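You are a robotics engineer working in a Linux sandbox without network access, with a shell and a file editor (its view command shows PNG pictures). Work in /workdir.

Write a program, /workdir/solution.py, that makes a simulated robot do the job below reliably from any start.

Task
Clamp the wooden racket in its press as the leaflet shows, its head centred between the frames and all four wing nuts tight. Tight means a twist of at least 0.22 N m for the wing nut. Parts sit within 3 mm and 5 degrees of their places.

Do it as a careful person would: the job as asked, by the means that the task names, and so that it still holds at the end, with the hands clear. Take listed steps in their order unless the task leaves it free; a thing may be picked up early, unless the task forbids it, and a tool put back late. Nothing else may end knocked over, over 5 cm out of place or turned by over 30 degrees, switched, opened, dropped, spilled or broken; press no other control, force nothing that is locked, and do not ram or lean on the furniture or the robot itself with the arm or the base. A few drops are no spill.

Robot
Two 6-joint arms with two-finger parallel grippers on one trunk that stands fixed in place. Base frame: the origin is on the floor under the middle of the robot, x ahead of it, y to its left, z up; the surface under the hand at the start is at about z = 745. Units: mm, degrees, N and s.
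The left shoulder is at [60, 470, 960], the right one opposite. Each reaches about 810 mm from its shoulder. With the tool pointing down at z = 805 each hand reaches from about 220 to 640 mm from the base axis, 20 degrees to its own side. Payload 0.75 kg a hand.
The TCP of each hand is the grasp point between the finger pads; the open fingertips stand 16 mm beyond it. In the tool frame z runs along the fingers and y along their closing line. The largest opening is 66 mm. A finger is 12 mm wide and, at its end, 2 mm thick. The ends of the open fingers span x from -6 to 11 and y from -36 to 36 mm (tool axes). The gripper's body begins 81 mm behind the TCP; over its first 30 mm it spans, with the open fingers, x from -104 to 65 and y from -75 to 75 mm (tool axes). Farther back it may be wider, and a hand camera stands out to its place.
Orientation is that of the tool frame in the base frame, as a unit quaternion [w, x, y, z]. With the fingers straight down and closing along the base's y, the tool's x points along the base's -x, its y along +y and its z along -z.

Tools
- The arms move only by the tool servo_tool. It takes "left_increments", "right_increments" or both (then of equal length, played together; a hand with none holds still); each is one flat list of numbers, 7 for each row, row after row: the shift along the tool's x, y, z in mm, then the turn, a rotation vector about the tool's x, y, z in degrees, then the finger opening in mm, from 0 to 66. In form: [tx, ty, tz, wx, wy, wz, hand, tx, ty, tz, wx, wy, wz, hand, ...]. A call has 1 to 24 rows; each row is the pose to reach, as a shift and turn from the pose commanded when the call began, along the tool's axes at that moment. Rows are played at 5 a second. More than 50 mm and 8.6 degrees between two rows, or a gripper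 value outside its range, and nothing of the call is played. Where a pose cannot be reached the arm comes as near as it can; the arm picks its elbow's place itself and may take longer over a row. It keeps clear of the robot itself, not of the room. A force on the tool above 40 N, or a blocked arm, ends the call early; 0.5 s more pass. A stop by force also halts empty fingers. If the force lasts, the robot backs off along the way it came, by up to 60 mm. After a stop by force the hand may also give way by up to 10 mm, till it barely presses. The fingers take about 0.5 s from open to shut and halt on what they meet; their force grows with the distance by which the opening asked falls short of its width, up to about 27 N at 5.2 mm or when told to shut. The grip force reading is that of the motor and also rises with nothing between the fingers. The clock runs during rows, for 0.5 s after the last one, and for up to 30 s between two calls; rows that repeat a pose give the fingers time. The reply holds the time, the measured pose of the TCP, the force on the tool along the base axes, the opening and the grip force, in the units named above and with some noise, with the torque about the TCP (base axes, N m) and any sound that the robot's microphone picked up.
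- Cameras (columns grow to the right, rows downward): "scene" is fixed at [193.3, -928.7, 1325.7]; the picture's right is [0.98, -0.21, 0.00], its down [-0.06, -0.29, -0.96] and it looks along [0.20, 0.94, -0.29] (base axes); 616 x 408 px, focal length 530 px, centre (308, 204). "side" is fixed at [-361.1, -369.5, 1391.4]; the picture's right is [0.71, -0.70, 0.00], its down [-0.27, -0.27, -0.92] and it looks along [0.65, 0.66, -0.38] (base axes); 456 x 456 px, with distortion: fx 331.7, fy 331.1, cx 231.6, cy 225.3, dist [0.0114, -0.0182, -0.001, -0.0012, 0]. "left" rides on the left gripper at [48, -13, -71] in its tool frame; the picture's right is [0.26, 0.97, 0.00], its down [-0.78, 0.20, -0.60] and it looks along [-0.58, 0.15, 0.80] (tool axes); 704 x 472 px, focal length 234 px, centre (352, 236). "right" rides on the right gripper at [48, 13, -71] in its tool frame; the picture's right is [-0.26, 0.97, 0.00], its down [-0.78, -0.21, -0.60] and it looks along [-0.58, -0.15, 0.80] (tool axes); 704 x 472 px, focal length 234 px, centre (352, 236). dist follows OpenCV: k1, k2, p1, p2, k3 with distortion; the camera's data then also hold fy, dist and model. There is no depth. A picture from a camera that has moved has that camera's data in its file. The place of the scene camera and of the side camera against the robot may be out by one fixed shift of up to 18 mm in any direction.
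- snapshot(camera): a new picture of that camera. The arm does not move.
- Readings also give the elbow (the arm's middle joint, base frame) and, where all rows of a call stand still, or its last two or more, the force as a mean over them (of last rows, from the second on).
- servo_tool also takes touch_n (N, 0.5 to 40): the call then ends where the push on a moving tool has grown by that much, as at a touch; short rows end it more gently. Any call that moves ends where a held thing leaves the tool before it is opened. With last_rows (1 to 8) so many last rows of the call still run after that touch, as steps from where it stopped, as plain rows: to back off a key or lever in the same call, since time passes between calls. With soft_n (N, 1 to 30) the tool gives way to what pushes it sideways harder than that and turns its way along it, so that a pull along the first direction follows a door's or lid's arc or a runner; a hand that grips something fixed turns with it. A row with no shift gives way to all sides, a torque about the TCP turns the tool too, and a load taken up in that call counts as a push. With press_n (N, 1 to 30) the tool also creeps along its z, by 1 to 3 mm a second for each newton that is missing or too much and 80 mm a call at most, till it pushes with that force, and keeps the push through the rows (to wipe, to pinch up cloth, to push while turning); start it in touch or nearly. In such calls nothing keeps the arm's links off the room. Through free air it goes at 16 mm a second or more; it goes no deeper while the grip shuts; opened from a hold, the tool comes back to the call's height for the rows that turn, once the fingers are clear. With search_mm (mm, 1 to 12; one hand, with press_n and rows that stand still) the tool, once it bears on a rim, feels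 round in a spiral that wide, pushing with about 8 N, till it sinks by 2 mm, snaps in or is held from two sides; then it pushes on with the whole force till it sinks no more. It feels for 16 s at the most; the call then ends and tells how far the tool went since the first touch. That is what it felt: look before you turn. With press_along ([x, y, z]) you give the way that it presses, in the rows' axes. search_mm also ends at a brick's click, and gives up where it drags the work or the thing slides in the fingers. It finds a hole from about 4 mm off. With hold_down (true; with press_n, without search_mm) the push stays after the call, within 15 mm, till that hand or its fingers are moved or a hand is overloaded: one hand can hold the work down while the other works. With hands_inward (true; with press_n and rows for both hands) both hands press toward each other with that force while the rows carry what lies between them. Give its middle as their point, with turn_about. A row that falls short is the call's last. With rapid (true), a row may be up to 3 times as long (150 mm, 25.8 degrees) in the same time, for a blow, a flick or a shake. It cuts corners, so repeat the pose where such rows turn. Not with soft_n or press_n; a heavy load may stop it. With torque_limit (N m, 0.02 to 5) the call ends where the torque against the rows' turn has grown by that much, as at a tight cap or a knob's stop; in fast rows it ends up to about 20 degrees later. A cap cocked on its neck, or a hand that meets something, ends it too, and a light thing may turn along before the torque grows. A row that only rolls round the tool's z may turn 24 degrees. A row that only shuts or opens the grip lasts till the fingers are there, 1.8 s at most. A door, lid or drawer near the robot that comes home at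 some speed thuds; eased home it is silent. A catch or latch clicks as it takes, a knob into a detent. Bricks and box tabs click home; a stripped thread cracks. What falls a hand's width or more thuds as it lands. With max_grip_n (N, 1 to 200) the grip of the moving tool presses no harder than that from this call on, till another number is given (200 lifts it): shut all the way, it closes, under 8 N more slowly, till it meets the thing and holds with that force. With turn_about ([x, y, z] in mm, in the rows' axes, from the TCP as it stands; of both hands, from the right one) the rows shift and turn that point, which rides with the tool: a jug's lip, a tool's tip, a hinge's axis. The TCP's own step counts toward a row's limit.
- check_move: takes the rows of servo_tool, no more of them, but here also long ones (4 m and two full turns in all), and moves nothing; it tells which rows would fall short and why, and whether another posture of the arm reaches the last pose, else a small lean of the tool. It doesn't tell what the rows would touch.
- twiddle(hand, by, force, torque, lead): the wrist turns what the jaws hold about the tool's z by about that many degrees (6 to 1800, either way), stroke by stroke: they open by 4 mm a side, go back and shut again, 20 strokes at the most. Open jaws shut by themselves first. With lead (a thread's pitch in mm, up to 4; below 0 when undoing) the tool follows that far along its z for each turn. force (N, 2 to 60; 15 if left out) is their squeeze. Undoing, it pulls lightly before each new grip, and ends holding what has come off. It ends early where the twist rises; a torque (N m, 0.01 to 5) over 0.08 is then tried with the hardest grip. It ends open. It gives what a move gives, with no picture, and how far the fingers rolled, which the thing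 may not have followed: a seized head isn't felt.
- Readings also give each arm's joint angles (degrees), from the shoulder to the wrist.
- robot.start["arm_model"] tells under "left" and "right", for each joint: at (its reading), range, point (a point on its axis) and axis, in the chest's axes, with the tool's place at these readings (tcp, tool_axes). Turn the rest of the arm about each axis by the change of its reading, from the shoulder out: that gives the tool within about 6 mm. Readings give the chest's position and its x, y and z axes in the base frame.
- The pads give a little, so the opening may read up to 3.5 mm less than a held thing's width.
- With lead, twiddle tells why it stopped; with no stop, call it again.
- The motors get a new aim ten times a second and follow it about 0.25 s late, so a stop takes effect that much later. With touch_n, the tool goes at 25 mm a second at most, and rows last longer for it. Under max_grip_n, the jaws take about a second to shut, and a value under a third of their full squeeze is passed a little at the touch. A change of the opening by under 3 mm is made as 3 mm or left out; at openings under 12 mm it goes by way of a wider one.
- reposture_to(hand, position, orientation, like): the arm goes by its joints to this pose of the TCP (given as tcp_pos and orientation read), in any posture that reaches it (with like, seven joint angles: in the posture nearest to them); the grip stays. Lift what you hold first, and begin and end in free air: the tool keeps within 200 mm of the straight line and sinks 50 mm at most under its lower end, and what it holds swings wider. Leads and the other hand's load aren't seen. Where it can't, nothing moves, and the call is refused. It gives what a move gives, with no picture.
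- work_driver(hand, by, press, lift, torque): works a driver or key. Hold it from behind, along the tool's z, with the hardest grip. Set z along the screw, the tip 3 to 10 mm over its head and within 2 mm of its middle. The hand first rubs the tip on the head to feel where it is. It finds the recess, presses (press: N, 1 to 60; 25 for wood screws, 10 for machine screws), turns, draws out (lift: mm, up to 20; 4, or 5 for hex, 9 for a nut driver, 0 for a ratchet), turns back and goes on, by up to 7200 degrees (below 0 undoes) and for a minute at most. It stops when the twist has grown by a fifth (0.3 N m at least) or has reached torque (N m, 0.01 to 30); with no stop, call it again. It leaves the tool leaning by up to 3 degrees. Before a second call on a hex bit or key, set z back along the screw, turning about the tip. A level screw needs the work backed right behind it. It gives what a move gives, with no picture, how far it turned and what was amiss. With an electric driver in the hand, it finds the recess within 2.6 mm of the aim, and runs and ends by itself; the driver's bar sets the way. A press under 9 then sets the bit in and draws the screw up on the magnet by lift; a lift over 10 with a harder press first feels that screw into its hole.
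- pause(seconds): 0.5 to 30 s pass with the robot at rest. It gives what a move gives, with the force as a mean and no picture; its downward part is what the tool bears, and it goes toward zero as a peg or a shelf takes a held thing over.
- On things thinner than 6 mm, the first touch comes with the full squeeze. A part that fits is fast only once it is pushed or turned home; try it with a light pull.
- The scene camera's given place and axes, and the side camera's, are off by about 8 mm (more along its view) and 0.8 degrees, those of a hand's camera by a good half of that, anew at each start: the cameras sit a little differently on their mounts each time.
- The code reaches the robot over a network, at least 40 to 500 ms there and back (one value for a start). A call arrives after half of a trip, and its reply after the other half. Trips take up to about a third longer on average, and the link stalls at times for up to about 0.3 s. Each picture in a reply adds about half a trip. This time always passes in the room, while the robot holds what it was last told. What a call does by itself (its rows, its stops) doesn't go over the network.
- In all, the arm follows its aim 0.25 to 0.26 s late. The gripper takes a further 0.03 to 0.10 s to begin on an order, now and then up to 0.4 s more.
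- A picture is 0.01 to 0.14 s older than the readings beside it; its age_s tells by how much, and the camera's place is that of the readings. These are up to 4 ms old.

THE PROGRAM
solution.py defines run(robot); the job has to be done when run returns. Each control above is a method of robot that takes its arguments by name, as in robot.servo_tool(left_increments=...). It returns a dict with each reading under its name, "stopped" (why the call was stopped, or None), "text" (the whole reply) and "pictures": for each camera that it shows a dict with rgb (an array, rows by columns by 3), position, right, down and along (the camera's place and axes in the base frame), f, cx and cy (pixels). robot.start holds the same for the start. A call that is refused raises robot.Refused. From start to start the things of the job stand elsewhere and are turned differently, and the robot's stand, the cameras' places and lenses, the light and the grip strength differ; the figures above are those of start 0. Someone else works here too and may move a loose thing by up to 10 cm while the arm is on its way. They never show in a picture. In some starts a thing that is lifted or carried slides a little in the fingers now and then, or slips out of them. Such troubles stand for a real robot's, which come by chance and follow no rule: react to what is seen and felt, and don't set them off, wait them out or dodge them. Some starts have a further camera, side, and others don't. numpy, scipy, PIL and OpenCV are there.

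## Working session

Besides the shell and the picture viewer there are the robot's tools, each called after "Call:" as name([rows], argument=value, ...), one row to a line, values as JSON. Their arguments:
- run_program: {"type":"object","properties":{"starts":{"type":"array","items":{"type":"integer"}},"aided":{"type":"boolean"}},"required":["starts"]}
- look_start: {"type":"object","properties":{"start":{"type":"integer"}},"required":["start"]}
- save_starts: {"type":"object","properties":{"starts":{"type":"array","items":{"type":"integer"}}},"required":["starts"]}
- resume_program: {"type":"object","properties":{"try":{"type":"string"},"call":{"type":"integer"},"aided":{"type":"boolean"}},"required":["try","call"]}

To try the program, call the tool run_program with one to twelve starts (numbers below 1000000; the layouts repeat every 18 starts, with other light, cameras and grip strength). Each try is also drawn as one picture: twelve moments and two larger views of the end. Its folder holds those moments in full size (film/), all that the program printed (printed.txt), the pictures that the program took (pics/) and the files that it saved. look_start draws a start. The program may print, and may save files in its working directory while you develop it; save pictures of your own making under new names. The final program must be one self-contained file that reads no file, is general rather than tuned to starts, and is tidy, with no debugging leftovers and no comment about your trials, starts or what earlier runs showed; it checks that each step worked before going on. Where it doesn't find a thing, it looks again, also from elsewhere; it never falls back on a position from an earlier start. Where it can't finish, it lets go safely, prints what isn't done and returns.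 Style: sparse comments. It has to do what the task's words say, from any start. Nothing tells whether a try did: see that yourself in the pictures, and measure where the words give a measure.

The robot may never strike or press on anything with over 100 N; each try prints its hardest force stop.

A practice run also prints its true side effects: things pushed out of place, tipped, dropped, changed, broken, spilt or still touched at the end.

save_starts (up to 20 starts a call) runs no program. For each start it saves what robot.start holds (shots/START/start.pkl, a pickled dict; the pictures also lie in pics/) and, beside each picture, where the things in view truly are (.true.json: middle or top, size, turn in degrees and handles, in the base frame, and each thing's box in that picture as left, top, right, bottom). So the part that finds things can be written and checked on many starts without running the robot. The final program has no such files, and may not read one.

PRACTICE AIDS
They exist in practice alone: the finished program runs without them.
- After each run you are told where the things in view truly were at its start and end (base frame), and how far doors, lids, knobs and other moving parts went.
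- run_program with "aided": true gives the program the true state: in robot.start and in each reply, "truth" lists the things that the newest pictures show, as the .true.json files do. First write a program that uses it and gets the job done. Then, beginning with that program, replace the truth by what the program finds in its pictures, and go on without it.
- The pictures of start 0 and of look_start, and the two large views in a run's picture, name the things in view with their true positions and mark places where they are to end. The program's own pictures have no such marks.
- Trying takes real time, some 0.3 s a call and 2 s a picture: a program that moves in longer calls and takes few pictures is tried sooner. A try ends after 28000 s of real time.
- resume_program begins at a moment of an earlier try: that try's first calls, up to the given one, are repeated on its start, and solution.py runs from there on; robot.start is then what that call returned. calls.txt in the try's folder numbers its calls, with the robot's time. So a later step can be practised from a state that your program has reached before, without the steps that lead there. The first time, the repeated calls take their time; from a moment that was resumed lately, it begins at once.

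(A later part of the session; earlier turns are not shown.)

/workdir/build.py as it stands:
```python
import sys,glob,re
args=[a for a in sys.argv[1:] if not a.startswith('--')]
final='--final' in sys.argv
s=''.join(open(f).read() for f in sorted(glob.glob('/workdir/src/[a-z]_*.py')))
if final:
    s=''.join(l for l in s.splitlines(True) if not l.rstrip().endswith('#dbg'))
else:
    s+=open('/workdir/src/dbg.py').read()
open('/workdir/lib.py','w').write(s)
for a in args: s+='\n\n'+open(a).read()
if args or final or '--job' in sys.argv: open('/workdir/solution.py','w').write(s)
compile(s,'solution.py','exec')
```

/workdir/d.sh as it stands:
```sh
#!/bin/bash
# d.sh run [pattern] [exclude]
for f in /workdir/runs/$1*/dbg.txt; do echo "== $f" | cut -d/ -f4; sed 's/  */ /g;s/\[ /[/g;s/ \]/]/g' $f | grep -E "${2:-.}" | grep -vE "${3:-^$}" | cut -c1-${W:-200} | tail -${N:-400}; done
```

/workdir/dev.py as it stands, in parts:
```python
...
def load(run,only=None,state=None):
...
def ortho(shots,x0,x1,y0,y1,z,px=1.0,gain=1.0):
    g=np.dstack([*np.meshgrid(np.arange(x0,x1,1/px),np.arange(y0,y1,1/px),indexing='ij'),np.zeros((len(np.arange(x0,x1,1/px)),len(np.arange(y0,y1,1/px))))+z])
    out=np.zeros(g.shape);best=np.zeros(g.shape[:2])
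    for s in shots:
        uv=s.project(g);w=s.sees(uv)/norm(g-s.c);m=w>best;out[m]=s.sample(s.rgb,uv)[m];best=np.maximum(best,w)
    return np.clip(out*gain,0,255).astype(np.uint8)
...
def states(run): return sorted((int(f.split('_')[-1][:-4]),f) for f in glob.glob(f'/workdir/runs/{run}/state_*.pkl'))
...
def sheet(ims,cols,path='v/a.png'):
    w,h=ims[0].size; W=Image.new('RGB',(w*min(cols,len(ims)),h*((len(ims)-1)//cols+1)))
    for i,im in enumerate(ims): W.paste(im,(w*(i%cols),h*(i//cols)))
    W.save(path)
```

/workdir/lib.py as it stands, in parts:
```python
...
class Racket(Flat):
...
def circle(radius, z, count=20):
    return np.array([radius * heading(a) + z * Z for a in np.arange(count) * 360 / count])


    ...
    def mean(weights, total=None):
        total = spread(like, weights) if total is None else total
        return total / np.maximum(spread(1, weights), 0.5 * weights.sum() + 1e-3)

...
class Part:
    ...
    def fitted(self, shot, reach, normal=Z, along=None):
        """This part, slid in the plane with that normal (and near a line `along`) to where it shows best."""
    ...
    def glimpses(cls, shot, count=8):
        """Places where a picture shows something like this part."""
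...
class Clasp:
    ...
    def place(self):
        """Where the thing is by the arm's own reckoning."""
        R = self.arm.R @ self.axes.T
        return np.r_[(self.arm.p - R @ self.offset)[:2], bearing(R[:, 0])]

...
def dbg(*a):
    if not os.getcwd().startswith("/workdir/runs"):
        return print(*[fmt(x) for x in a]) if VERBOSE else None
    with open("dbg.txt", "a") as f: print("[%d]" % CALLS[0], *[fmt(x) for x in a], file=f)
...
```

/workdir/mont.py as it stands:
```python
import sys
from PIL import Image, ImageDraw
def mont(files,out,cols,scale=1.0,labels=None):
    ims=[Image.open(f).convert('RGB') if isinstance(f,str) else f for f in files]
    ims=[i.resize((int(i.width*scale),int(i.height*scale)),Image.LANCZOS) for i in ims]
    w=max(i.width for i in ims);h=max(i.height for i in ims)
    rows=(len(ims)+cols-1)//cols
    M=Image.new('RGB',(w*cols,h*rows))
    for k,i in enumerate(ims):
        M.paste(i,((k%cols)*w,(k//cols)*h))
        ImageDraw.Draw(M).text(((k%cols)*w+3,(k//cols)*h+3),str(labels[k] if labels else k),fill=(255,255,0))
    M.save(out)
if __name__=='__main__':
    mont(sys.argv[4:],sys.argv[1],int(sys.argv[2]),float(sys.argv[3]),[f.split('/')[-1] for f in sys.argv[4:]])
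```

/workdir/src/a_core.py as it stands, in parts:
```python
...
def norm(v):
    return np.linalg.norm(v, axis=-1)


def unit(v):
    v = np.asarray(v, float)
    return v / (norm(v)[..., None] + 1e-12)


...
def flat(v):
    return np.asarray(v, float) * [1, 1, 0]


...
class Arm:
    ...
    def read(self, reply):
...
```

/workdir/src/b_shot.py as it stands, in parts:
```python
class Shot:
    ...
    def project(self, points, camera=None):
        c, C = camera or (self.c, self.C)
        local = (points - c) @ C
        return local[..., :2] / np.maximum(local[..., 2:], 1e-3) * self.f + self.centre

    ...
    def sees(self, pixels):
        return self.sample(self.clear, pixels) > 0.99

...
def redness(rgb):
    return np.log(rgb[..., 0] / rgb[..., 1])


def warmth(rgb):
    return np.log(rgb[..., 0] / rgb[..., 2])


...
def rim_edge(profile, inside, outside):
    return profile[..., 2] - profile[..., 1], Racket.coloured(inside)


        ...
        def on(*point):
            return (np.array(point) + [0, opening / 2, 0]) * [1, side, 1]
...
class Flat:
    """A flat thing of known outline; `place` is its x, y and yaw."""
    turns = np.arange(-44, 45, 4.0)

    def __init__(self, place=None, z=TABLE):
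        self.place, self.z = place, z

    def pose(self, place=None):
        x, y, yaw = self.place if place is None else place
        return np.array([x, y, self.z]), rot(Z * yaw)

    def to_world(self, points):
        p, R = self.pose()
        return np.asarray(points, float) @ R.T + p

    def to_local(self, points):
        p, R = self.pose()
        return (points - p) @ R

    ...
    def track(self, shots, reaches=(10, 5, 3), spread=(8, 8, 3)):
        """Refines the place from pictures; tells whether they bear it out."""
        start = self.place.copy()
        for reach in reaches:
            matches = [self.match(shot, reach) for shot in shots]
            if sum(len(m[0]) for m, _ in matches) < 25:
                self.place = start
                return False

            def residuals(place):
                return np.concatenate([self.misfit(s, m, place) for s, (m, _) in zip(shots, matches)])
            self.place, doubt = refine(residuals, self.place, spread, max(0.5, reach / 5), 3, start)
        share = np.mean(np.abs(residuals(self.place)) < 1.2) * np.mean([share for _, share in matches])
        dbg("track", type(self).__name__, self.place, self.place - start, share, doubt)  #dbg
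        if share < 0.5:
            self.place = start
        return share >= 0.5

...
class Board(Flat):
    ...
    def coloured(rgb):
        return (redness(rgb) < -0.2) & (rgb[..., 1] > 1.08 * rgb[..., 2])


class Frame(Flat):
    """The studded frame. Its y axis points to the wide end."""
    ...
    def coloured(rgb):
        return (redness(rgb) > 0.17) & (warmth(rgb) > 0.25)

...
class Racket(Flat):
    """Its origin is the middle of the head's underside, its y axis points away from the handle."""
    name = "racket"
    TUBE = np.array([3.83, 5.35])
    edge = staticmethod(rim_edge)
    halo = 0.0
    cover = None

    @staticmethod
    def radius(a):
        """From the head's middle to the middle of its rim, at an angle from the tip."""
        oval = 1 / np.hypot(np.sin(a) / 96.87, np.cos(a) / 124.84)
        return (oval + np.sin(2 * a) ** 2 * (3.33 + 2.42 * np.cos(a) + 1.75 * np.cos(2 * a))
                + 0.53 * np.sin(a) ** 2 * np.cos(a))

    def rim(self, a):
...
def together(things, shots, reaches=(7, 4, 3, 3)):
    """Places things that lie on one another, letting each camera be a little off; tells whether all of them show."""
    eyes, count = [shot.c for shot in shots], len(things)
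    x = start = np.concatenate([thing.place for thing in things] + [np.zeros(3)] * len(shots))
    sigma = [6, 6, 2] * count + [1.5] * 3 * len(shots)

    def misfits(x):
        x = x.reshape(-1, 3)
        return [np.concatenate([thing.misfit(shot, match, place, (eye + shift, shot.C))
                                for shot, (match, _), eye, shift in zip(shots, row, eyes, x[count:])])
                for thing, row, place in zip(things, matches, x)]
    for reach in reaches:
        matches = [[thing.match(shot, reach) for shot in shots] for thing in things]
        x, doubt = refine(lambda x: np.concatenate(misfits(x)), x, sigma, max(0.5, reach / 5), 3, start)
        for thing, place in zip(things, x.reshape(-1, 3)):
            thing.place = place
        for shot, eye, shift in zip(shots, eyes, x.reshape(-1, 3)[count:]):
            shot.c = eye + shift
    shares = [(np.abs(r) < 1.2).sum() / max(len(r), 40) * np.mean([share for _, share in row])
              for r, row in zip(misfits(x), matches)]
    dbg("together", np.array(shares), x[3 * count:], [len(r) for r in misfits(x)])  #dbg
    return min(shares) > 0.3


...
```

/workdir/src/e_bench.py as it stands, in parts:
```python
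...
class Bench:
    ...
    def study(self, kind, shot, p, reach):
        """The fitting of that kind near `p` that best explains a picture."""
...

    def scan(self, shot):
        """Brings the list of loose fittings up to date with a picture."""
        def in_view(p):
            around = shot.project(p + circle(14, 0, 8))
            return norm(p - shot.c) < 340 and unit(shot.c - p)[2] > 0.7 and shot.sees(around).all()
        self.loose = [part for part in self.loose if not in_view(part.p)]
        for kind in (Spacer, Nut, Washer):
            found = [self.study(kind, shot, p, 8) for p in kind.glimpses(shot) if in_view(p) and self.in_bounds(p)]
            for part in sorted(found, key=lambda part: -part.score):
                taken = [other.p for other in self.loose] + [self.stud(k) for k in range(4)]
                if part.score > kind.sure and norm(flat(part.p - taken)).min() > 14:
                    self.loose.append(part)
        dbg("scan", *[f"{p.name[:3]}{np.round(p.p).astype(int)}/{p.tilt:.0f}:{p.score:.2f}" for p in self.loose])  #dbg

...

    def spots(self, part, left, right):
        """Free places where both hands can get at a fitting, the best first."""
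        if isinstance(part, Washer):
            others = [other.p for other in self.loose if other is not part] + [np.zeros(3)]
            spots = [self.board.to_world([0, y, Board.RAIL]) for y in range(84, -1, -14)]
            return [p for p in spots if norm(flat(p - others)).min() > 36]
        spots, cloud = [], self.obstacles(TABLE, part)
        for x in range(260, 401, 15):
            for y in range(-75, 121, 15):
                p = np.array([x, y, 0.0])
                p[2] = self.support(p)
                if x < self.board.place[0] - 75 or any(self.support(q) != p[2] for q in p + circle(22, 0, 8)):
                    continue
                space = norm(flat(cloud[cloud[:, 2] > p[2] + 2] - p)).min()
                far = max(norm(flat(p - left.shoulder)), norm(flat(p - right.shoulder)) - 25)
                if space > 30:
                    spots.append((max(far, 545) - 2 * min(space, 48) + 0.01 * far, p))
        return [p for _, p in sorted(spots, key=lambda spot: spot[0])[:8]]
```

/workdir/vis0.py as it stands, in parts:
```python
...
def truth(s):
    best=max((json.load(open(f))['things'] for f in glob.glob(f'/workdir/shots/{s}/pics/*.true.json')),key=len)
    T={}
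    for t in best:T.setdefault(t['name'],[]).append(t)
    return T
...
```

```bash
cd /workdir && sed -n 331,610p src/j_job.py
```

```text
            if not Nut.width - 3 < left.opening < Nut.span + 2:
                raise Trouble("a wing nut is not in the fingers")
            tight = self.wind()
            left.fingers(CLEAR)
            if tight:
                left.look()  #dbg
                left.go(left.p + 45 * Z)
                return
            nut = nut.turned(left.look(), 4)
        raise Trouble("a wing nut does not get tight")

    def inspect(self, things, yaws, distance=250):
        """Measures things that lie together, from several sides; looks for them if they have gone."""
        left, middle = self.left, things[0].pose()[0]
        left.grip = WIDE
        shots = [view(left, middle, outward(left, middle) + yaw, distance) for yaw in yaws]
        shots = [shot for shot in shots if shot]
        for thing in things:
            if not (shots and thing.track(shots, (12, 6, 3))):
                self.locate(left, thing)
        return shots

    def measure_press(self):
        """Measures the frames and the racket against one another, from the side and from the wide end."""
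        left, bench = self.left, self.bench
        things = [bench.top] * bench.frame.covered + [bench.frame, bench.racket]
        left.grip = WIDE
        for lean in (19, 22, 17):
            before, middle = things[0].place.copy(), bench.frame.to_world(20 * Z)
            shots = [view(left, middle - 35 * heading(yaw), yaw, 320, lean) for yaw in bench.frame.place[2] - np.array([0, 90])]
            if all(shots) and things[0].track(shots, (12, 6, 3)):
                if bench.frame.covered:
                    bench.carry_along(before)
                elif not bench.racket.track(shots, (12, 6, 3)):
                    self.locate(left, bench.racket)
                if together(things, shots):
                    dbg_rel(bench)  #dbg
                    return
            else:
                self.regain()
        raise Trouble("the racket does not show in the press")

    def shaft_clasp(self, holds):
        """The best hold on the shaft, and the place in the frame that it reaches, for (distance, short, cost) options."""
        racket, frame = self.bench.racket, self.bench.frame
        options = [(cost + pitch + 3 * roll, distance, short, pitch, roll)
                   for distance, short, cost in holds for pitch in range(0, 37, 3) for roll in (0, 7, 14)]
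        for _, distance, short, pitch, roll in sorted(options):
            axes = rot(-Y * roll) @ downward(-90, pitch)
            clasp = Clasp(self.left, racket, np.array([0, -distance, 5.35]), axes, 7.0, 4.2 + (distance > 180) * 0.8 - roll / 10)
            place = np.r_[frame.to_world(Y * short)[:2], frame.place[2]]
            if clasp.suits(racket.pose(), frame.pose(place)):
                dbg("shaft", distance, short, pitch, roll)  #dbg
                return clasp, place
        return None, None

    def off_centre(self):
        """How far the racket's head is from the frame's middle, and how far it is turned."""
        racket, frame = self.bench.racket, self.bench.frame
        return norm((racket.place - frame.place)[:2]), abs(wrap(racket.place[2] - frame.place[2]))

    def shifts(self):
        """Ways to slide the frame to the left and nearer, on which the racket's handle clears the board."""
        bench = self.bench
        spare = bench.frame.place[0] - 30 - bench.board.to_world(bench.board.skyline())[:, 0].max()
        return [np.array([-x, y, 0.0]) for x in range(0, int(np.clip(spare, 0, 150)) + 1, 5) for y in range(0, 300, 10)]

    def draw_near(self):
        """Slides the open frame toward the left arm, as far as its neighbours leave room."""
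        left, frame = self.left, self.bench.frame
        self.locate(left, self.bench.top)
        others, rails = cKDTree(flat(self.bench.obstacles(TABLE, frame))), flat(frame.to_world(frame.rails()))
        free = [shift for shift in self.shifts() if min(others.query(rails + shift * t)[0].min() for t in (0.3, 0.6, 1)) > 10]
        shift = min(free, key=lambda shift: norm(frame.to_world(-200 * Y) + shift - left.shoulder), default=0 * X)
        for lean in range(0, 31, 6):
            clasp = Clasp(left, frame, np.array([0, 118, 5.0]), downward(0, lean), 30.0, 3.0 - lean / 15)
            if clasp.suits(frame.pose(), frame.pose(frame.place + shift)):
                clasp.take()
                clasp.slide(frame.place + shift, frame.z, 2.0, 3)
                clasp.release()
                self.slid += shift
                break
        self.inspect([frame], [-40, 40], 290)

    def lay_racket(self):
        left, racket, frame = self.left, self.bench.racket, self.bench.frame
        if racket.place is None:
            racket.place = frame.place + [-150, 320, 0]
        self.inspect([frame], [0], 290)
        self.locate(left, racket)
        if self.off_centre()[0] < 30:
            racket.z = frame.z + Frame.THICK
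            return
        racket.z = TABLE
        self.inspect([racket], [-60], 200)
        holds = [(distance, short, 220 - distance + 0.8 * short) for distance in (220, 210, 200) for short in (0, 20)]
        clasp, place = self.shaft_clasp(holds)
        if clasp is None:
            self.draw_near()
            self.inspect([racket], [-60], 200)
            clasp, place = self.shaft_clasp(holds + [(190, 24, 60)])
        if clasp is None:
            raise Trouble("the racket is out of reach")
        self.in_hand = clasp
        clasp.take()
        clasp.bring(racket.place, clasp.clear, 12, free=False)
        clasp.check()
        clasp.bring(place, clasp.clear, 22)
        left.look()  #dbg
        clasp.check()
        racket.z = frame.z + Frame.THICK
        clasp.bring(place, racket.z + 12, 10)
        clasp.bring(place, racket.z + 0.5, 4, free=False)
        clasp.release()

    def centre_racket(self, within=1.0):
        racket, frame = self.bench.racket, self.bench.frame
        for round_ in range(7):
            reckoned = racket.place.copy()
            self.measure_press()
            bias = np.clip(racket.place - reckoned, -3, 3)
            off, turned = self.off_centre()
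            dbg("racket", racket.place - frame.place, bias)  #dbg
            if off < within + 0.12 * round_ and turned < 1.5 * within:
                return
            clasp, place = self.shaft_clasp([(156, 0, 0)])
            if off > 35 or clasp is None:
                raise Trouble("the racket is not in the frame")
            clasp.take()
            clasp.slide(place - bias * [1, 1, 0], racket.z + 1.5)
            clasp.release()
        raise Trouble("the racket's head is not centred")

    def fit_racket(self):
        self.lay_racket()
        self.centre_racket()

    def bar_clasp(self, *poses):
        for lean in range(0, 39, 3):
            clasp = Clasp(self.left, self.bench.top, np.array([0, 0, 21.0]), downward(0, lean), 25.0, 7.0 - lean / 15)
            if clasp.suits(*poses):
                return clasp
        raise Trouble("the top frame is out of reach")

    def lay_top(self):
        left, top, frame = self.left, self.bench.top, self.bench.frame
        self.inspect([frame], [0], 290)
        self.locate(left, top)
        self.inspect([top], [0], 230)
        self.in_hand = clasp = self.bar_clasp(top.pose(), frame.pose())
        clasp.take()
        left.look()  #dbg
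        clear = frame.z + Frame.STUD_TOP
        clasp.bring(top.place, clear + 18, 10, free=False)
        clasp.check()
        clasp.bring(frame.place + [0, max(top.place[1] - frame.place[1] - 60, 0), 0], clear + 18)
        clasp.bring(frame.place, clear + 18)
        left.look()  #dbg
        top.place = clasp.place()
        clasp.check()
        shifts = [(0, 0, 0)] * 2 + [(2.2 * x, 2.2 * y, 0) for x, y, _ in circle(1, 0, 6)] + [(0, 0, 1), (0, 0, -1)]
        for shift in shifts:
            place = frame.place + shift
            left.descend(*clasp.tool(np.r_[place[:2], clear + 4], rot(Z * place[2])), 0.8, 2)
            dbg("top over", clasp.place() - frame.place)  #dbg
            clasp.bring(place, clear - 9, 3, free=False)
            sunk = clear - (left.p - left.R @ clasp.axes.T @ clasp.offset)[2]
            dbg("top", shift, sunk, vec(left.R @ clasp.axes.T))  #dbg
            left.look()  #dbg
            if sunk > 5.5:
                break
        else:
            raise Trouble("the top frame does not go onto the studs")
        top.z = frame.z + STACK - Frame.THICK
        clasp.bring(clasp.place(), top.z + 1, 4, free=False)
        dbg("top down", (left.p - left.R @ clasp.axes.T @ clasp.offset)[2] - top.z, vec(left.R @ clasp.axes.T))  #dbg
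        clasp.release()
        frame.covered, self.bench.racket.cover = True, top
        self.measure_press()

    def shift_press(self, place):
        """Slides the press over the table by the top frame's bar."""
        top, frame = self.bench.top, self.bench.frame
        for _ in range(3):
            way = place - frame.place
            if norm(way[:2]) < 3 and abs(way[2]) < 2:
                return
            clasp = self.bar_clasp(top.pose(), top.pose(top.place + way))
            clasp.take()
            before = top.place.copy()
            clasp.slide(before + way, top.z - 1.5, 1.0, 4)
            clasp.release()
            self.bench.carry_along(before)
            self.slid += top.place - before
            self.measure_press()

    def bring_in_reach(self):
        """Slides the press, if need be, to where the upright hand reaches every stud."""
        frame = self.bench.frame
        studs = flat(frame.to_world(Frame.STUDS) - self.left.shoulder)
        if norm(studs).max() > 578:
            self.shift_press(frame.place + min(self.shifts(), key=lambda s: norm(s) + 12 * max(norm(studs + s).max() - 570, 0)))

    def slide_back(self):
        self.measure_press()
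        if norm(self.slid) > 20:
            self.shift_press(self.bench.frame.place - self.slid)

    def let_go(self):
        grip, self.in_hand = self.in_hand, None
        if grip and grip.arm.grip == 0 and grip.arm.opening > 2:
            self.lost = grip.put_back()
        for arm in (self.left, self.right):
            if arm.grip == 0 and arm.opening > 3:
                arm.move(flat(arm.p) + Z * (self.bench.support(arm.tip) + TIP + 6), step=8, free=False, touch_n=12)
            if arm.grip == 0:
                arm.fingers(min(arm.opening + 20, WIDE))
            if arm.p[2] < CARRY - 10:
                above = flat(arm.p) + Z * CARRY
                arm.move(above, leaned(arm, above, arm.R))

    def attempt(self, step, *arguments, tries=5):
        for left_over in range(tries - 1, -1, -1):
            try:
                return step(*arguments)
            except Exception as trouble:
                dbg("TROUBLE", step.__name__, trouble if isinstance(trouble, Trouble) else traceback.format_exc())  #dbg
                self.let_go()
                if not left_over:
                    raise

    def check_result(self):
        self.measure_press()
        off, turned = self.off_centre()
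        if off > 2.8 or turned > 4:
            raise Trouble(f"the racket's head is {off:.1f} mm and {turned:.1f} degrees off")

    def plan(self):
        """The steps of the job, each with its name."""
        studs, crosswise = range(4), (0, 3, 1, 2)
        return [("finding the parts", self.survey),
                *[("the spacers", self.slip_on, Spacer, k, Frame.THICK) for k in studs],
                ("the racket", self.fit_racket),
                ("the top frame", self.lay_top),
                ("the washers", self.bring_in_reach),
                ("the washers", self.centre_racket, 1.2),
                *[("the washers", self.slip_on, Washer, k, STACK) for k in studs],
                *[("the wing nuts", self.start_nut, k) for k in studs],
                ("tightening", self.centre_racket, 1.5),
                *[("tightening", self.tighten, k) for k in crosswise * 2],
                ("sliding the press back", self.slide_back),
                ("the last check", self.check_result)]

    def withdraw(self):
        for arm in (self.left, self.right):
            try:
                park(arm)
            except Trouble as trouble:
                print(f"The {arm.side} hand is not parked: {trouble}.")


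def run(robot):
    robot = Counting(robot)  #dbg
    job = Job(robot)
    job = dbg_resume(job, robot)  #dbg
    steps = job.plan()
    for index, (_, step, *arguments) in enumerate(steps):
        if index < job.done: continue  #dbg
        try:
            job.attempt(step, *arguments)
        except Exception as trouble:
            print(f"Gave up, as {trouble}. Not done: {', '.join(dict.fromkeys(name for name, *_ in steps[index:]))}.")
            checkpoint(job, "fail")  #dbg
            break
        job.done = index + 1; checkpoint(job, "%d %s" % (index, step.__name__)); dbg_save()  #dbg
        if job.done == STOP: break  #dbg
    job.withdraw()
    dbg_save()  #dbg
```

```bash
cd /workdir && W=150 ./d.sh 032 'TROUBLE|CHECKPOINT fail' | head -90; ls runs | tail -14
```

```text
032_start0
[119] TROUBLE slip_on the spacer is not in the fingers
[219] TROUBLE slip_on the left hand cannot reach [611. 195. 782.]
[241] TROUBLE slip_on a stud is out of reach
[320] TROUBLE slip_on a stud does not show
[335] TROUBLE slip_on the spacer is no longer there
[379] TROUBLE slip_on a stud does not show
[431] TROUBLE slip_on a stud does not show
[485] TROUBLE slip_on a stud does not show
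[492] CHECKPOINT fail clock 811.40 cpu 38.44
032_start1
[273] TROUBLE slip_on a stud does not show
[352] TROUBLE slip_on a stud does not show
[402] TROUBLE slip_on a stud does not show
[1094] TROUBLE start_nut the wing nut is not in the fingers
032_start10
[270] TROUBLE slip_on the left hand cannot reach [446. 27. 778.]
[300] TROUBLE slip_on a stud is out of reach
[386] TROUBLE slip_on a stud does not show
[1119] TROUBLE start_nut no wing nut could be taken
[1139] TROUBLE start_nut no wing nut could be taken
[1159] TROUBLE start_nut no wing nut could be taken
[1179] TROUBLE start_nut no wing nut could be taken
[1199] TROUBLE start_nut no wing nut could be taken
[1199] CHECKPOINT fail clock 2162.40 cpu 69.22
032_start12
[611] TROUBLE slip_on no further washer was found
[696] TROUBLE slip_on no further washer was found
[781] TROUBLE slip_on no further washer was found
[866] TROUBLE slip_on no further washer was found
[951] TROUBLE slip_on no further washer was found
[951] CHECKPOINT fail clock 1720.50 cpu 256.69
032_start13
[181] TROUBLE slip_on the spacer has turned in the fingers
[276] TROUBLE slip_on the left arm was stopped: stopped in row 7 (left hand): the force on the tool passed its limit at 45 N (the readings are from af
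[282] TROUBLE slip_on the left arm was stopped: stopped in row 8 (left hand): the force on the tool passed its limit at 41 N (the readings are from af
[285] TROUBLE slip_on the spacer does not lie as it seemed
[300] TROUBLE slip_on the spacer is not in the fingers
[341] TROUBLE slip_on a stud does not show
[348] CHECKPOINT fail clock 721.80 cpu 30.89
032_start16
[176] TROUBLE slip_on the spacer has turned in the fingers
[196] TROUBLE slip_on the spacer has turned in the fingers
[216] TROUBLE slip_on the spacer has turned in the fingers
[345] TROUBLE slip_on a stud does not show
[374] TROUBLE slip_on the spacer is not in the fingers
[398] TROUBLE slip_on the spacer is no longer there
[675] TROUBLE slip_on a washer is not on its stud
[873] TROUBLE slip_on no further washer was found
[958] TROUBLE slip_on no further washer was found
[1043] TROUBLE slip_on no further washer was found
[1128] TROUBLE slip_on no further washer was found
[1213] TROUBLE slip_on no further washer was found
[1213] CHECKPOINT fail clock 2147.20 cpu 285.04
032_start17
[335] TROUBLE fit_racket the racket was not found
[573] TROUBLE slip_on the washer is no longer there
[592] TROUBLE slip_on the washer is no longer there
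[611] TROUBLE slip_on the washer is no longer there
[640] TROUBLE slip_on the washer is no longer there
[659] TROUBLE slip_on the washer is no longer there
[660] CHECKPOINT fail clock 1273.30 cpu 79.28
032_start2
[867] TROUBLE start_nut no wing nut could be taken
[887] TROUBLE start_nut no wing nut could be taken
[907] TROUBLE start_nut no wing nut could be taken
[927] TROUBLE start_nut no wing nut could be taken
[947] TROUBLE start_nut no wing nut could be taken
[947] CHECKPOINT fail clock 1666.50 cpu 60.02
032_start3
[177] TROUBLE slip_on a stud does not show
[421] TROUBLE slip_on a stud does not show
[491] TROUBLE fit_racket the racket was not found
[505] TROUBLE fit_racket the racket was not found
[519] TROUBLE fit_racket the racket was not found
[533] TROUBLE fit_racket the racket was not found
[547] TROUBLE fit_racket the racket was not found
[547] CHECKPOINT fail clock 1156.70 cpu 63.31
032_start5
[167] TROUBLE slip_on the spacer is not in the fingers
[311] TROUBLE lay_top the racket does not show in the press
[392] TROUBLE lay_top the top frame does not go onto the studs
[434] TROUBLE lay_top the top frame is not in the fingers
[459] TROUBLE lay_top the top frame was not found
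[479] TROUBLE lay_top the top frame was not found
[479] CHECKPOINT fail clock 875.50 cpu 38.84
032_start7
[49] TROUBLE slip_on the spacer is no longer there
[149] TROUBLE slip_on the spacer is not in the fingers
[227] TROUBLE slip_on a stud does not show
030_start4
031_start4
032_start0
032_start1
032_start10
032_start12
032_start13
032_start16
032_start17
032_start2
032_start3
032_start5
032_start7
032_start9
```

```bash
cd /workdir && cat vis0.py | head -40; python3 - <<'E'
import json,glob,numpy as np
for s in range(18):
    T={}
    for f in glob.glob(f'shots/{s}/pics/*.true.json'):
        d=json.load(open(f))
        d=d if isinstance(d,list) else d.get('things',d)
        for t in d: T[t['name']]=t
    if s==0: print(list(T), T[list(T)[0]])
E
```

```text
from an0 import *
import cv2,json,glob
from scipy.ndimage import map_coordinates,gaussian_filter1d
def truth(s):
    best=max((json.load(open(f))['things'] for f in glob.glob(f'/workdir/shots/{s}/pics/*.true.json')),key=len)
    T={}
    for t in best:T.setdefault(t['name'],[]).append(t)
    return T
F_,CX,CY=234.5,351.5,235.5
def proj(c,C,P):
    X=(P-c)@C; z=np.maximum(X[...,2:3],1)
    return X[...,:2]/z*F_+[CX,CY]
def ring_edges(c,g,step=4):
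    a,a2,ai,ai2,bi,bi2,h=g; P=[];N=[]
    for sg,poly in ((1,[(a,133),(-a,133),(-a2,-133),(a2,-133)]),(-1,[(ai,bi),(-ai,bi),(-ai2,-bi2),(ai2,-bi2)])):
        for k in range(4):
            A,B=np.array(poly[k],float),np.array(poly[(k+1)%4],float); m=((52,62,40,62),(38,48,26,48))[sg<0][k]
            t=np.linspace(.04,.96,m)[:,None]; d=(B-A)/np.linalg.norm(B-A); n=sg*np.array([d[1],-d[0],0])
            z=0 if (c[:2]-A)@n[:2]>0 else h
            P.append(np.c_[A+t*(B-A),np.full(m,z)]);N.append(np.tile(n,(m,1)))
    return np.vstack(P),np.vstack(N)
def felt_edges(c,g,step=4):
    P=[];N=[]
    for ax in (0,1):
        for sg in (1,-1):
            t=np.arange(-(107,89)[ax]+4,(107,89)[ax]-3,step); n=np.zeros(3);n[ax]=sg
            p=np.zeros((len(t),3));p[:,ax]=sg*g[ax];p[:,1-ax]=t;p[:,2]=9
            P.append(p);N.append(np.tile(n,(len(t),1)))
    return np.vstack(P),np.vstack(N)
def measure(rgb,c,C,P,N,w,kind):
    uv=proj(c,C,P); T=np.cross(N,[0,0,1.]); t=proj(c,C,P+T)-uv; o=proj(c,C,P+N)-uv
    n=np.c_[t[:,1],-t[:,0]]; n/=np.linalg.norm(n,axis=1)[:,None]+1e-9; n*=np.sign((n*o).sum(1))[:,None]
    s=np.arange(-w-4,w+4.01,0.5); S=uv[:,None]+n[:,None]*s[None,:,None]
    ok=(((P-c)@C)[:,2]>30)&(uv>4).all(1)&(uv<[699,467]).all(1)
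    pr=cv2.remap(rgb,S[...,0].astype(np.float32),S[...,1].astype(np.float32),cv2.INTER_LINEAR,borderMode=cv2.BORDER_REPLICATE)
    ch=2 if kind=='wood' else 0
    g=gaussian_filter1d(pr[...,ch],1.4,axis=1,order=1)[:,8:-8]*2
    ins=pr[:,2:-14]+3;out=pr[:,14:-2]+3; ins2=pr[:,:-16]+3
    if kind=='wood':
        good=(np.log(ins[...,0]/ins[...,2])-np.log(out[...,0]/out[...,2])>0.2)&(ins[...,0]>25)
['studded press frame', 'wooden racket', 'top press frame', 'black spacer', 'steel washer', 'wing nut', 'fittings board'] {'name': 'studded press frame', 'centre': [531.0, 320.0, 768.0], 'size': [266.0, 226.0, 46.0], 'yaw': -90.0, 'tilt': 0, 'foot_top_z': [745.0, 791.0], 'box': [306, 160, 462, 275]}
```

```bash
cd /workdir && python3 - <<'E'
from vis0 import truth
import numpy as np
for s in range(18):
    T=truth(s); b=T['fittings board'][0]; f=T['studded press frame'][0]; c=np.array(b['centre']); a=np.radians((b['yaw']+45)%90-45)
    R=np.array([[np.cos(a),-np.sin(a),0],[np.sin(a),np.cos(a),0],[0,0,1]])
    def L(t): 
        q=(np.array(t['centre'])-c)@R; return '%d,%d'%(q[0],q[1])+('t' if t['tilt']>10 else '')
    print(s,'F%d,%d'%tuple(f['centre'][:2]),'B%d,%d,%d'%(c[0],c[1],np.degrees(a)),'S',*[L(t) for t in T['black spacer']],'W',*[L(t) for t in T['steel washer']],'N',*[L(t) for t in T['wing nut']])
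E
python3 - <<'E'
import sys; sys.path.insert(0,'/workdir')
import os; os.chdir('/workdir')
from dev import *
ims=[]
for r in ('032_start13','032_start7','032_start0'):
    job,shots=load(r+'/',only=range(1,60))
    S=[s for s in shots.values()]
    ims.append(Image.fromarray(ortho(S,150,750,-400,750,752,0.75)))
sheet(ims,1)
E
```

```text
0 F531,320 B371,-41,-3 S 136,71 -46,65 133,14 164,-61 W 0,83 0,27 0,-28 0,-84 N 57,83 57,27 57,-29 76,-92t
1 F535,168 B376,-195,0 S -57,46 124,-43 -60,-28 -43,-91 W 0,84 0,28 0,-28 0,-84 N 58,84 58,28 66,-20t 58,-84
2 F510,258 B359,-94,1 S -41,-85 125,-8 129,71 162,-51 W 0,84 0,28 0,-28 0,-84 N 60,70t 57,29 58,-27 58,-83
3 F470,164 B336,-211,3 S -48,46 94,78 -57,-54 142,22 W 0,84 0,28 0,-28 0,-84 N 57,84 57,28 57,-28 57,-84
4 F481,209 B326,-145,0 S -42,66 102,-74t 101,31t -48,28 W 0,84 0,28 0,-28 0,-84 N 43,88t 58,28 58,-28 58,-84
5 F471,312 B326,-45,0 S -36,74 136,60 -47,30 141,0 W 0,84 0,28 0,-28 0,-84 N 80,78t 76,18t 58,-28 58,-84
6 F431,370 B276,5,0 S 144,-37 132,86 -53,-46 145,-78 W 0,84 0,28 0,-28 0,-84 N 58,84 58,28 70,-22t 76,-81t
7 F510,311 B380,-61,4 S -58,61 154,-4 -38,-50 -54,10 W 0,84 0,28 0,-28 0,-83 N 41,71t 58,29 58,-27 58,-83
8 F470,359 B326,5,0 S 106,53 150,51 74,-96 143,-24 W 0,84 0,28 0,-28 0,-84 N 58,84 58,28 58,-28 70,-63t
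9 F524,266 B381,-105,5 S 100,74t -59,46 142,54 -60,-84 W 0,84 0,28 0,-28 0,-84 N 57,84 65,25t 57,-28 77,-78t
10 F531,153 B376,-195,0 S 141,0 -60,28 120,85 -60,-84 W 0,84 0,28 0,-28 0,-84 N 58,84 75,10t 58,-28 58,-84
11 F469,317 B329,-44,-1 S -53,-8 135,-83 138,31 -40,-98 W 0,84 0,27 0,-28 0,-84 N 57,84 57,28 40,-14t 58,-83
12 F531,270 B376,-95,0 S -60,84 104,57t 158,-66 -60,-84 W 0,84 0,28 0,-28 0,-84 N 58,84 58,28 45,-6t 58,-84
13 F458,218 B326,-145,0 S 101,78t 154,51 -45,15 149,-3 W 0,84 0,28 0,-28 0,-84 N 58,84 49,10t 58,-28 50,-93t
14 F462,210 B326,-145,0 S 109,63 159,42 -41,-7 158,82 W 0,84 0,28 0,-28 0,-84 N 58,84 58,28 58,-28 58,-84
15 F519,257 B376,-95,0 S 113,88 107,-56 -44,0 -60,-54 W 0,84 0,28 0,-28 0,-84 N 58,84 58,28 58,-28 58,-84
16 F531,220 B372,-157,-3 S 142,20 101,-22t -57,74 141,99 W 0,84 0,28 0,-28 0,-84 N 58,83 58,28 58,-27 58,-84
17 F520,214 B376,-145,0 S 136,-16 -58,5 -53,-68 136,26 W 0,84 0,28 0,-28 0,-84 N 48,65t 49,11t 58,-28 58,-84
```

View /workdir/v/a.png

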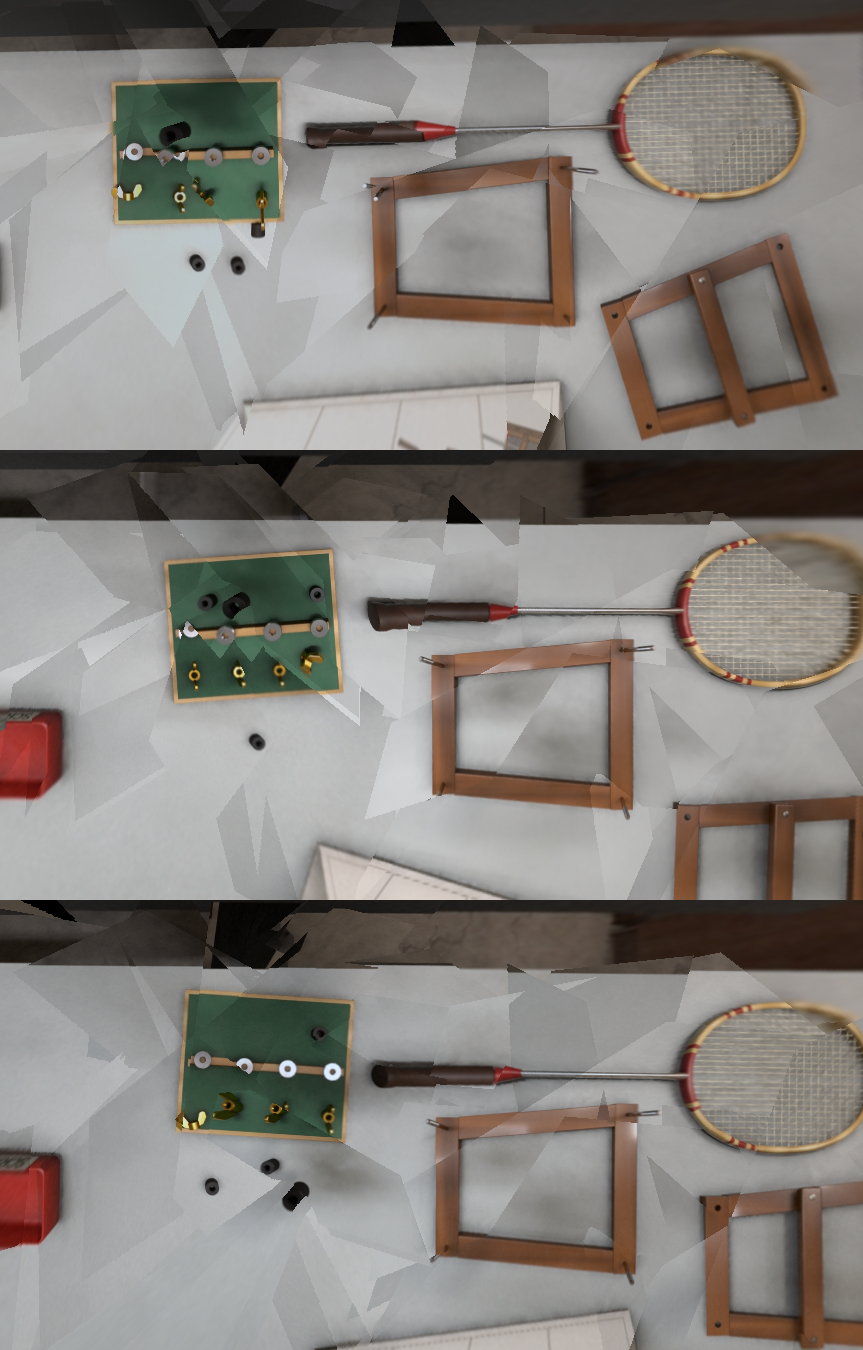

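```bash
cd /workdir && python3 - <<'E'
import re
s=open('src/e_bench.py').read()
a=s.index('    def scan(self, shot):'); b=s.index('    def spots(self')
s=s[:a]+'''    def scan(self, shots):
        """Brings the list of loose fittings up to date with what several pictures agree on."""
        def witnesses(p):
            return [shot for shot in shots if norm(p - shot.c) < 350 and unit(shot.c - p)[2] > 0.66
                    and shot.sees(shot.project(p + circle(14, 0, 8))).all()]
        found = []
        for kind in (Spacer, Nut, Washer):
            for shot in shots:
                for p in kind.glimpses(shot):
                    settled = [part for part in found if norm(flat(part.p - p)) < 10 and part.score > 1.4 * part.sure]
                    if shot in witnesses(p) and self.may_lie(p) and not settled:
                        part = self.study(kind, shot, p, 8)
                        others = [part.fitted(other, 2.5).score - kind.seldom_tipped * part.tilt / 90
                                  for other in witnesses(part.p) if other is not shot]
                        part.score = np.mean([part.score] + others) - 0.1 * (not others)
                        found.append(part)
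        self.loose = [part for part in self.loose if not witnesses(part.p)]
        self.rest = found  #dbg
        for part in sorted(found, key=lambda part: part.sure - part.score):
            if part.score > part.sure and all(norm(flat(part.p - other.p)) > 14 for other in self.loose):
                self.loose.append(part)
        dbg("scan", *[f"{p.name[:3]}{np.round(p.p).astype(int)}/{p.tilt:.0f}:{p.score:.2f}" for p in self.loose])  #dbg

    def may_lie(self, p):
        """Whether what shows here can be a loose fitting, not a stud or the racket's handle."""
        x, y, _ = self.racket.to_local(p)
        handle = abs(x) < 26 and -560 < y < -340
        studs = norm(flat(self.frame.to_world(Frame.STUDS) - p)).min() < 16
        return p[0] > 190 and p[1] > self.board.place[1] - 190 and not handle and not studs

'''+s[b:]
open('src/e_bench.py','w').write(s)
s=open('src/b_shot.py').read()
s=s.replace('''    return profile[..., 2] - profile[..., 1], Racket.coloured(inside)''','''    return profile[..., 2] - 1.15 * profile[..., 1], (np.abs(redness(inside) - 0.23) < 0.2) & (warmth(inside) > 0.25)''')
s=s.replace('''        if share < 0.5:
            self.place = start
        return share >= 0.5''','''        if share < self.least_share:
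            self.place = start
        return share >= self.least_share''')
s=s.replace('''    turns = np.arange(-44, 45, 4.0)
''','''    turns = np.arange(-44, 45, 4.0)
    least_share = 0.5
''')
s=s.replace('''    halo = 0.0
    cover = None''','''    halo = 0.0
    least_share = 0.36
    cover = None''')
s=s.replace("return min(shares) > 0.3","return min(shares) > 0.25")
open('src/b_shot.py','w').write(s)
E
python3 build.py
cat > t_scan.py <<'E'
from dev import *
import sys,time
lib.VERBOSE=False
NAMES={'spacer':'black spacer','washer':'steel washer','wing nut':'wing nut'}
def one(st):
    r=f'032_start{st}'
    job,shots=load(r+'/',only=range(1,45),state=states(r)[0][1])
    b=job.bench; b.loose=[]
    T=truth(st); c=np.array(T['fittings board'][0]['centre']); off=flat(b.board.place-c)
    b.racket.place=np.r_[(np.array(T['wooden racket'][0]['centre'])+off+204.7*Y)[:2],0]
    S=[s for s in shots.values() if s.arm.side=='right' and s.n<20][1:]
    S=[S[0],S[1],S[4]]
    t=time.time(); b.scan(S); t=time.time()-t
    out=[f'{st} {t:.0f}s']
    used=set()
    for n,tn in NAMES.items():
        out.append(n[:3])
        for tt in T[tn]:
            p=np.array(tt['centre'])+off
            m=[q for q in b.loose if q.name==n and norm(flat(q.p-p))<12]
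            if m: used.add(id(m[0])); out.append('%.2f'%m[0].score+('!' if (m[0].tilt>10)!=(tt['tilt']>10) else ''))
            else: out.append('MISS(%s)'%' '.join('%s%.2f'%(q.name[:2],q.score) for q in b.rest if norm(flat(q.p-p))<14))
    out+=['FALSE %s%s%.2f'%(q.name,np.round(b.board.to_local(q.p)),q.score) for q in b.loose if id(q) not in used]
    for n,tn in NAMES.items():
        f=[q.score for q in b.rest if q.name==n and min(norm(flat(q.p-np.array(tt['centre'])-off)) for tt in T[tn])>18]
        out.append('%s~%.2f'%(n[:2],max(f,default=0)))
    return ' '.join(out)
from multiprocessing import Pool
for o in Pool(2).map(one,[0,1,2,3,5,7,9,10,12,13,16,17]): print(o)
E
python3 t_scan.py
```

```text
0 3s spa 0.85 0.71 0.85 0.85 was 0.73 0.67 0.69 0.64 win 0.47 0.48 0.48 0.70 sp~0.30 wa~0.00 wi~0.13
1 3s spa 0.66 0.85 0.69 0.63 was 0.79 0.78 0.78 0.75 win 0.50 0.43 0.61 0.51 sp~0.33 wa~0.00 wi~0.00
2 4s spa 0.62 0.76 0.76 0.77 was 0.63 0.62 0.64 0.60 win 0.63 0.48 0.43 0.45 sp~0.34 wa~0.00 wi~0.10
3 3s spa 0.63 0.72 0.63 0.80 was 0.72 0.70 0.73 0.68 win 0.48 0.48 0.48 0.51 sp~0.32 wa~0.00 wi~0.11
5 3s spa 0.67 0.79 0.67 0.86 was 0.69 0.63 0.67 0.61 win 0.54 0.65 0.44 0.47 sp~0.29 wa~0.00 wi~0.09
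7 4s spa 0.68 0.81 0.64 0.64 was 0.64 0.59 0.65 0.60 win 0.61 0.46 0.45 0.50 sp~0.33 wa~0.00 wi~0.15
9 4s spa 0.76 0.70 0.85 0.70 was 0.74 0.66 0.75 0.65 win 0.45 0.60 0.48 0.62 FALSE wing nut[ 74. -63.  16.]0.31 sp~0.29 wa~0.00 wi~0.00
10 3s spa 0.84 0.66 0.80 0.67 was 0.74 0.71 0.72 0.68 win 0.45 0.68 0.47 0.48 sp~0.31 wa~0.00 wi~0.12
12 3s spa 0.67 0.72 0.65 0.64 was 0.68 0.70 0.70 0.69 win 0.47 0.44 0.55 0.47 sp~0.34 wa~0.00 wi~0.13
13 3s spa 0.70 0.76 0.67 0.85 was 0.61 0.54 0.54 0.53 win 0.46 0.53 0.46 0.62 sp~0.29 wa~0.00 wi~0.10
16 3s spa 0.86 0.75 0.70 0.76 was 0.68 0.66 0.68 0.61 win 0.50 0.50 0.48 0.52 sp~0.27 wa~0.00 wi~0.11
17 3s spa 0.81 0.70 0.74 0.85 was 0.70 0.61 0.70 0.56 win 0.47 0.44 0.45 0.44 sp~0.30 wa~0.00 wi~0.10
```

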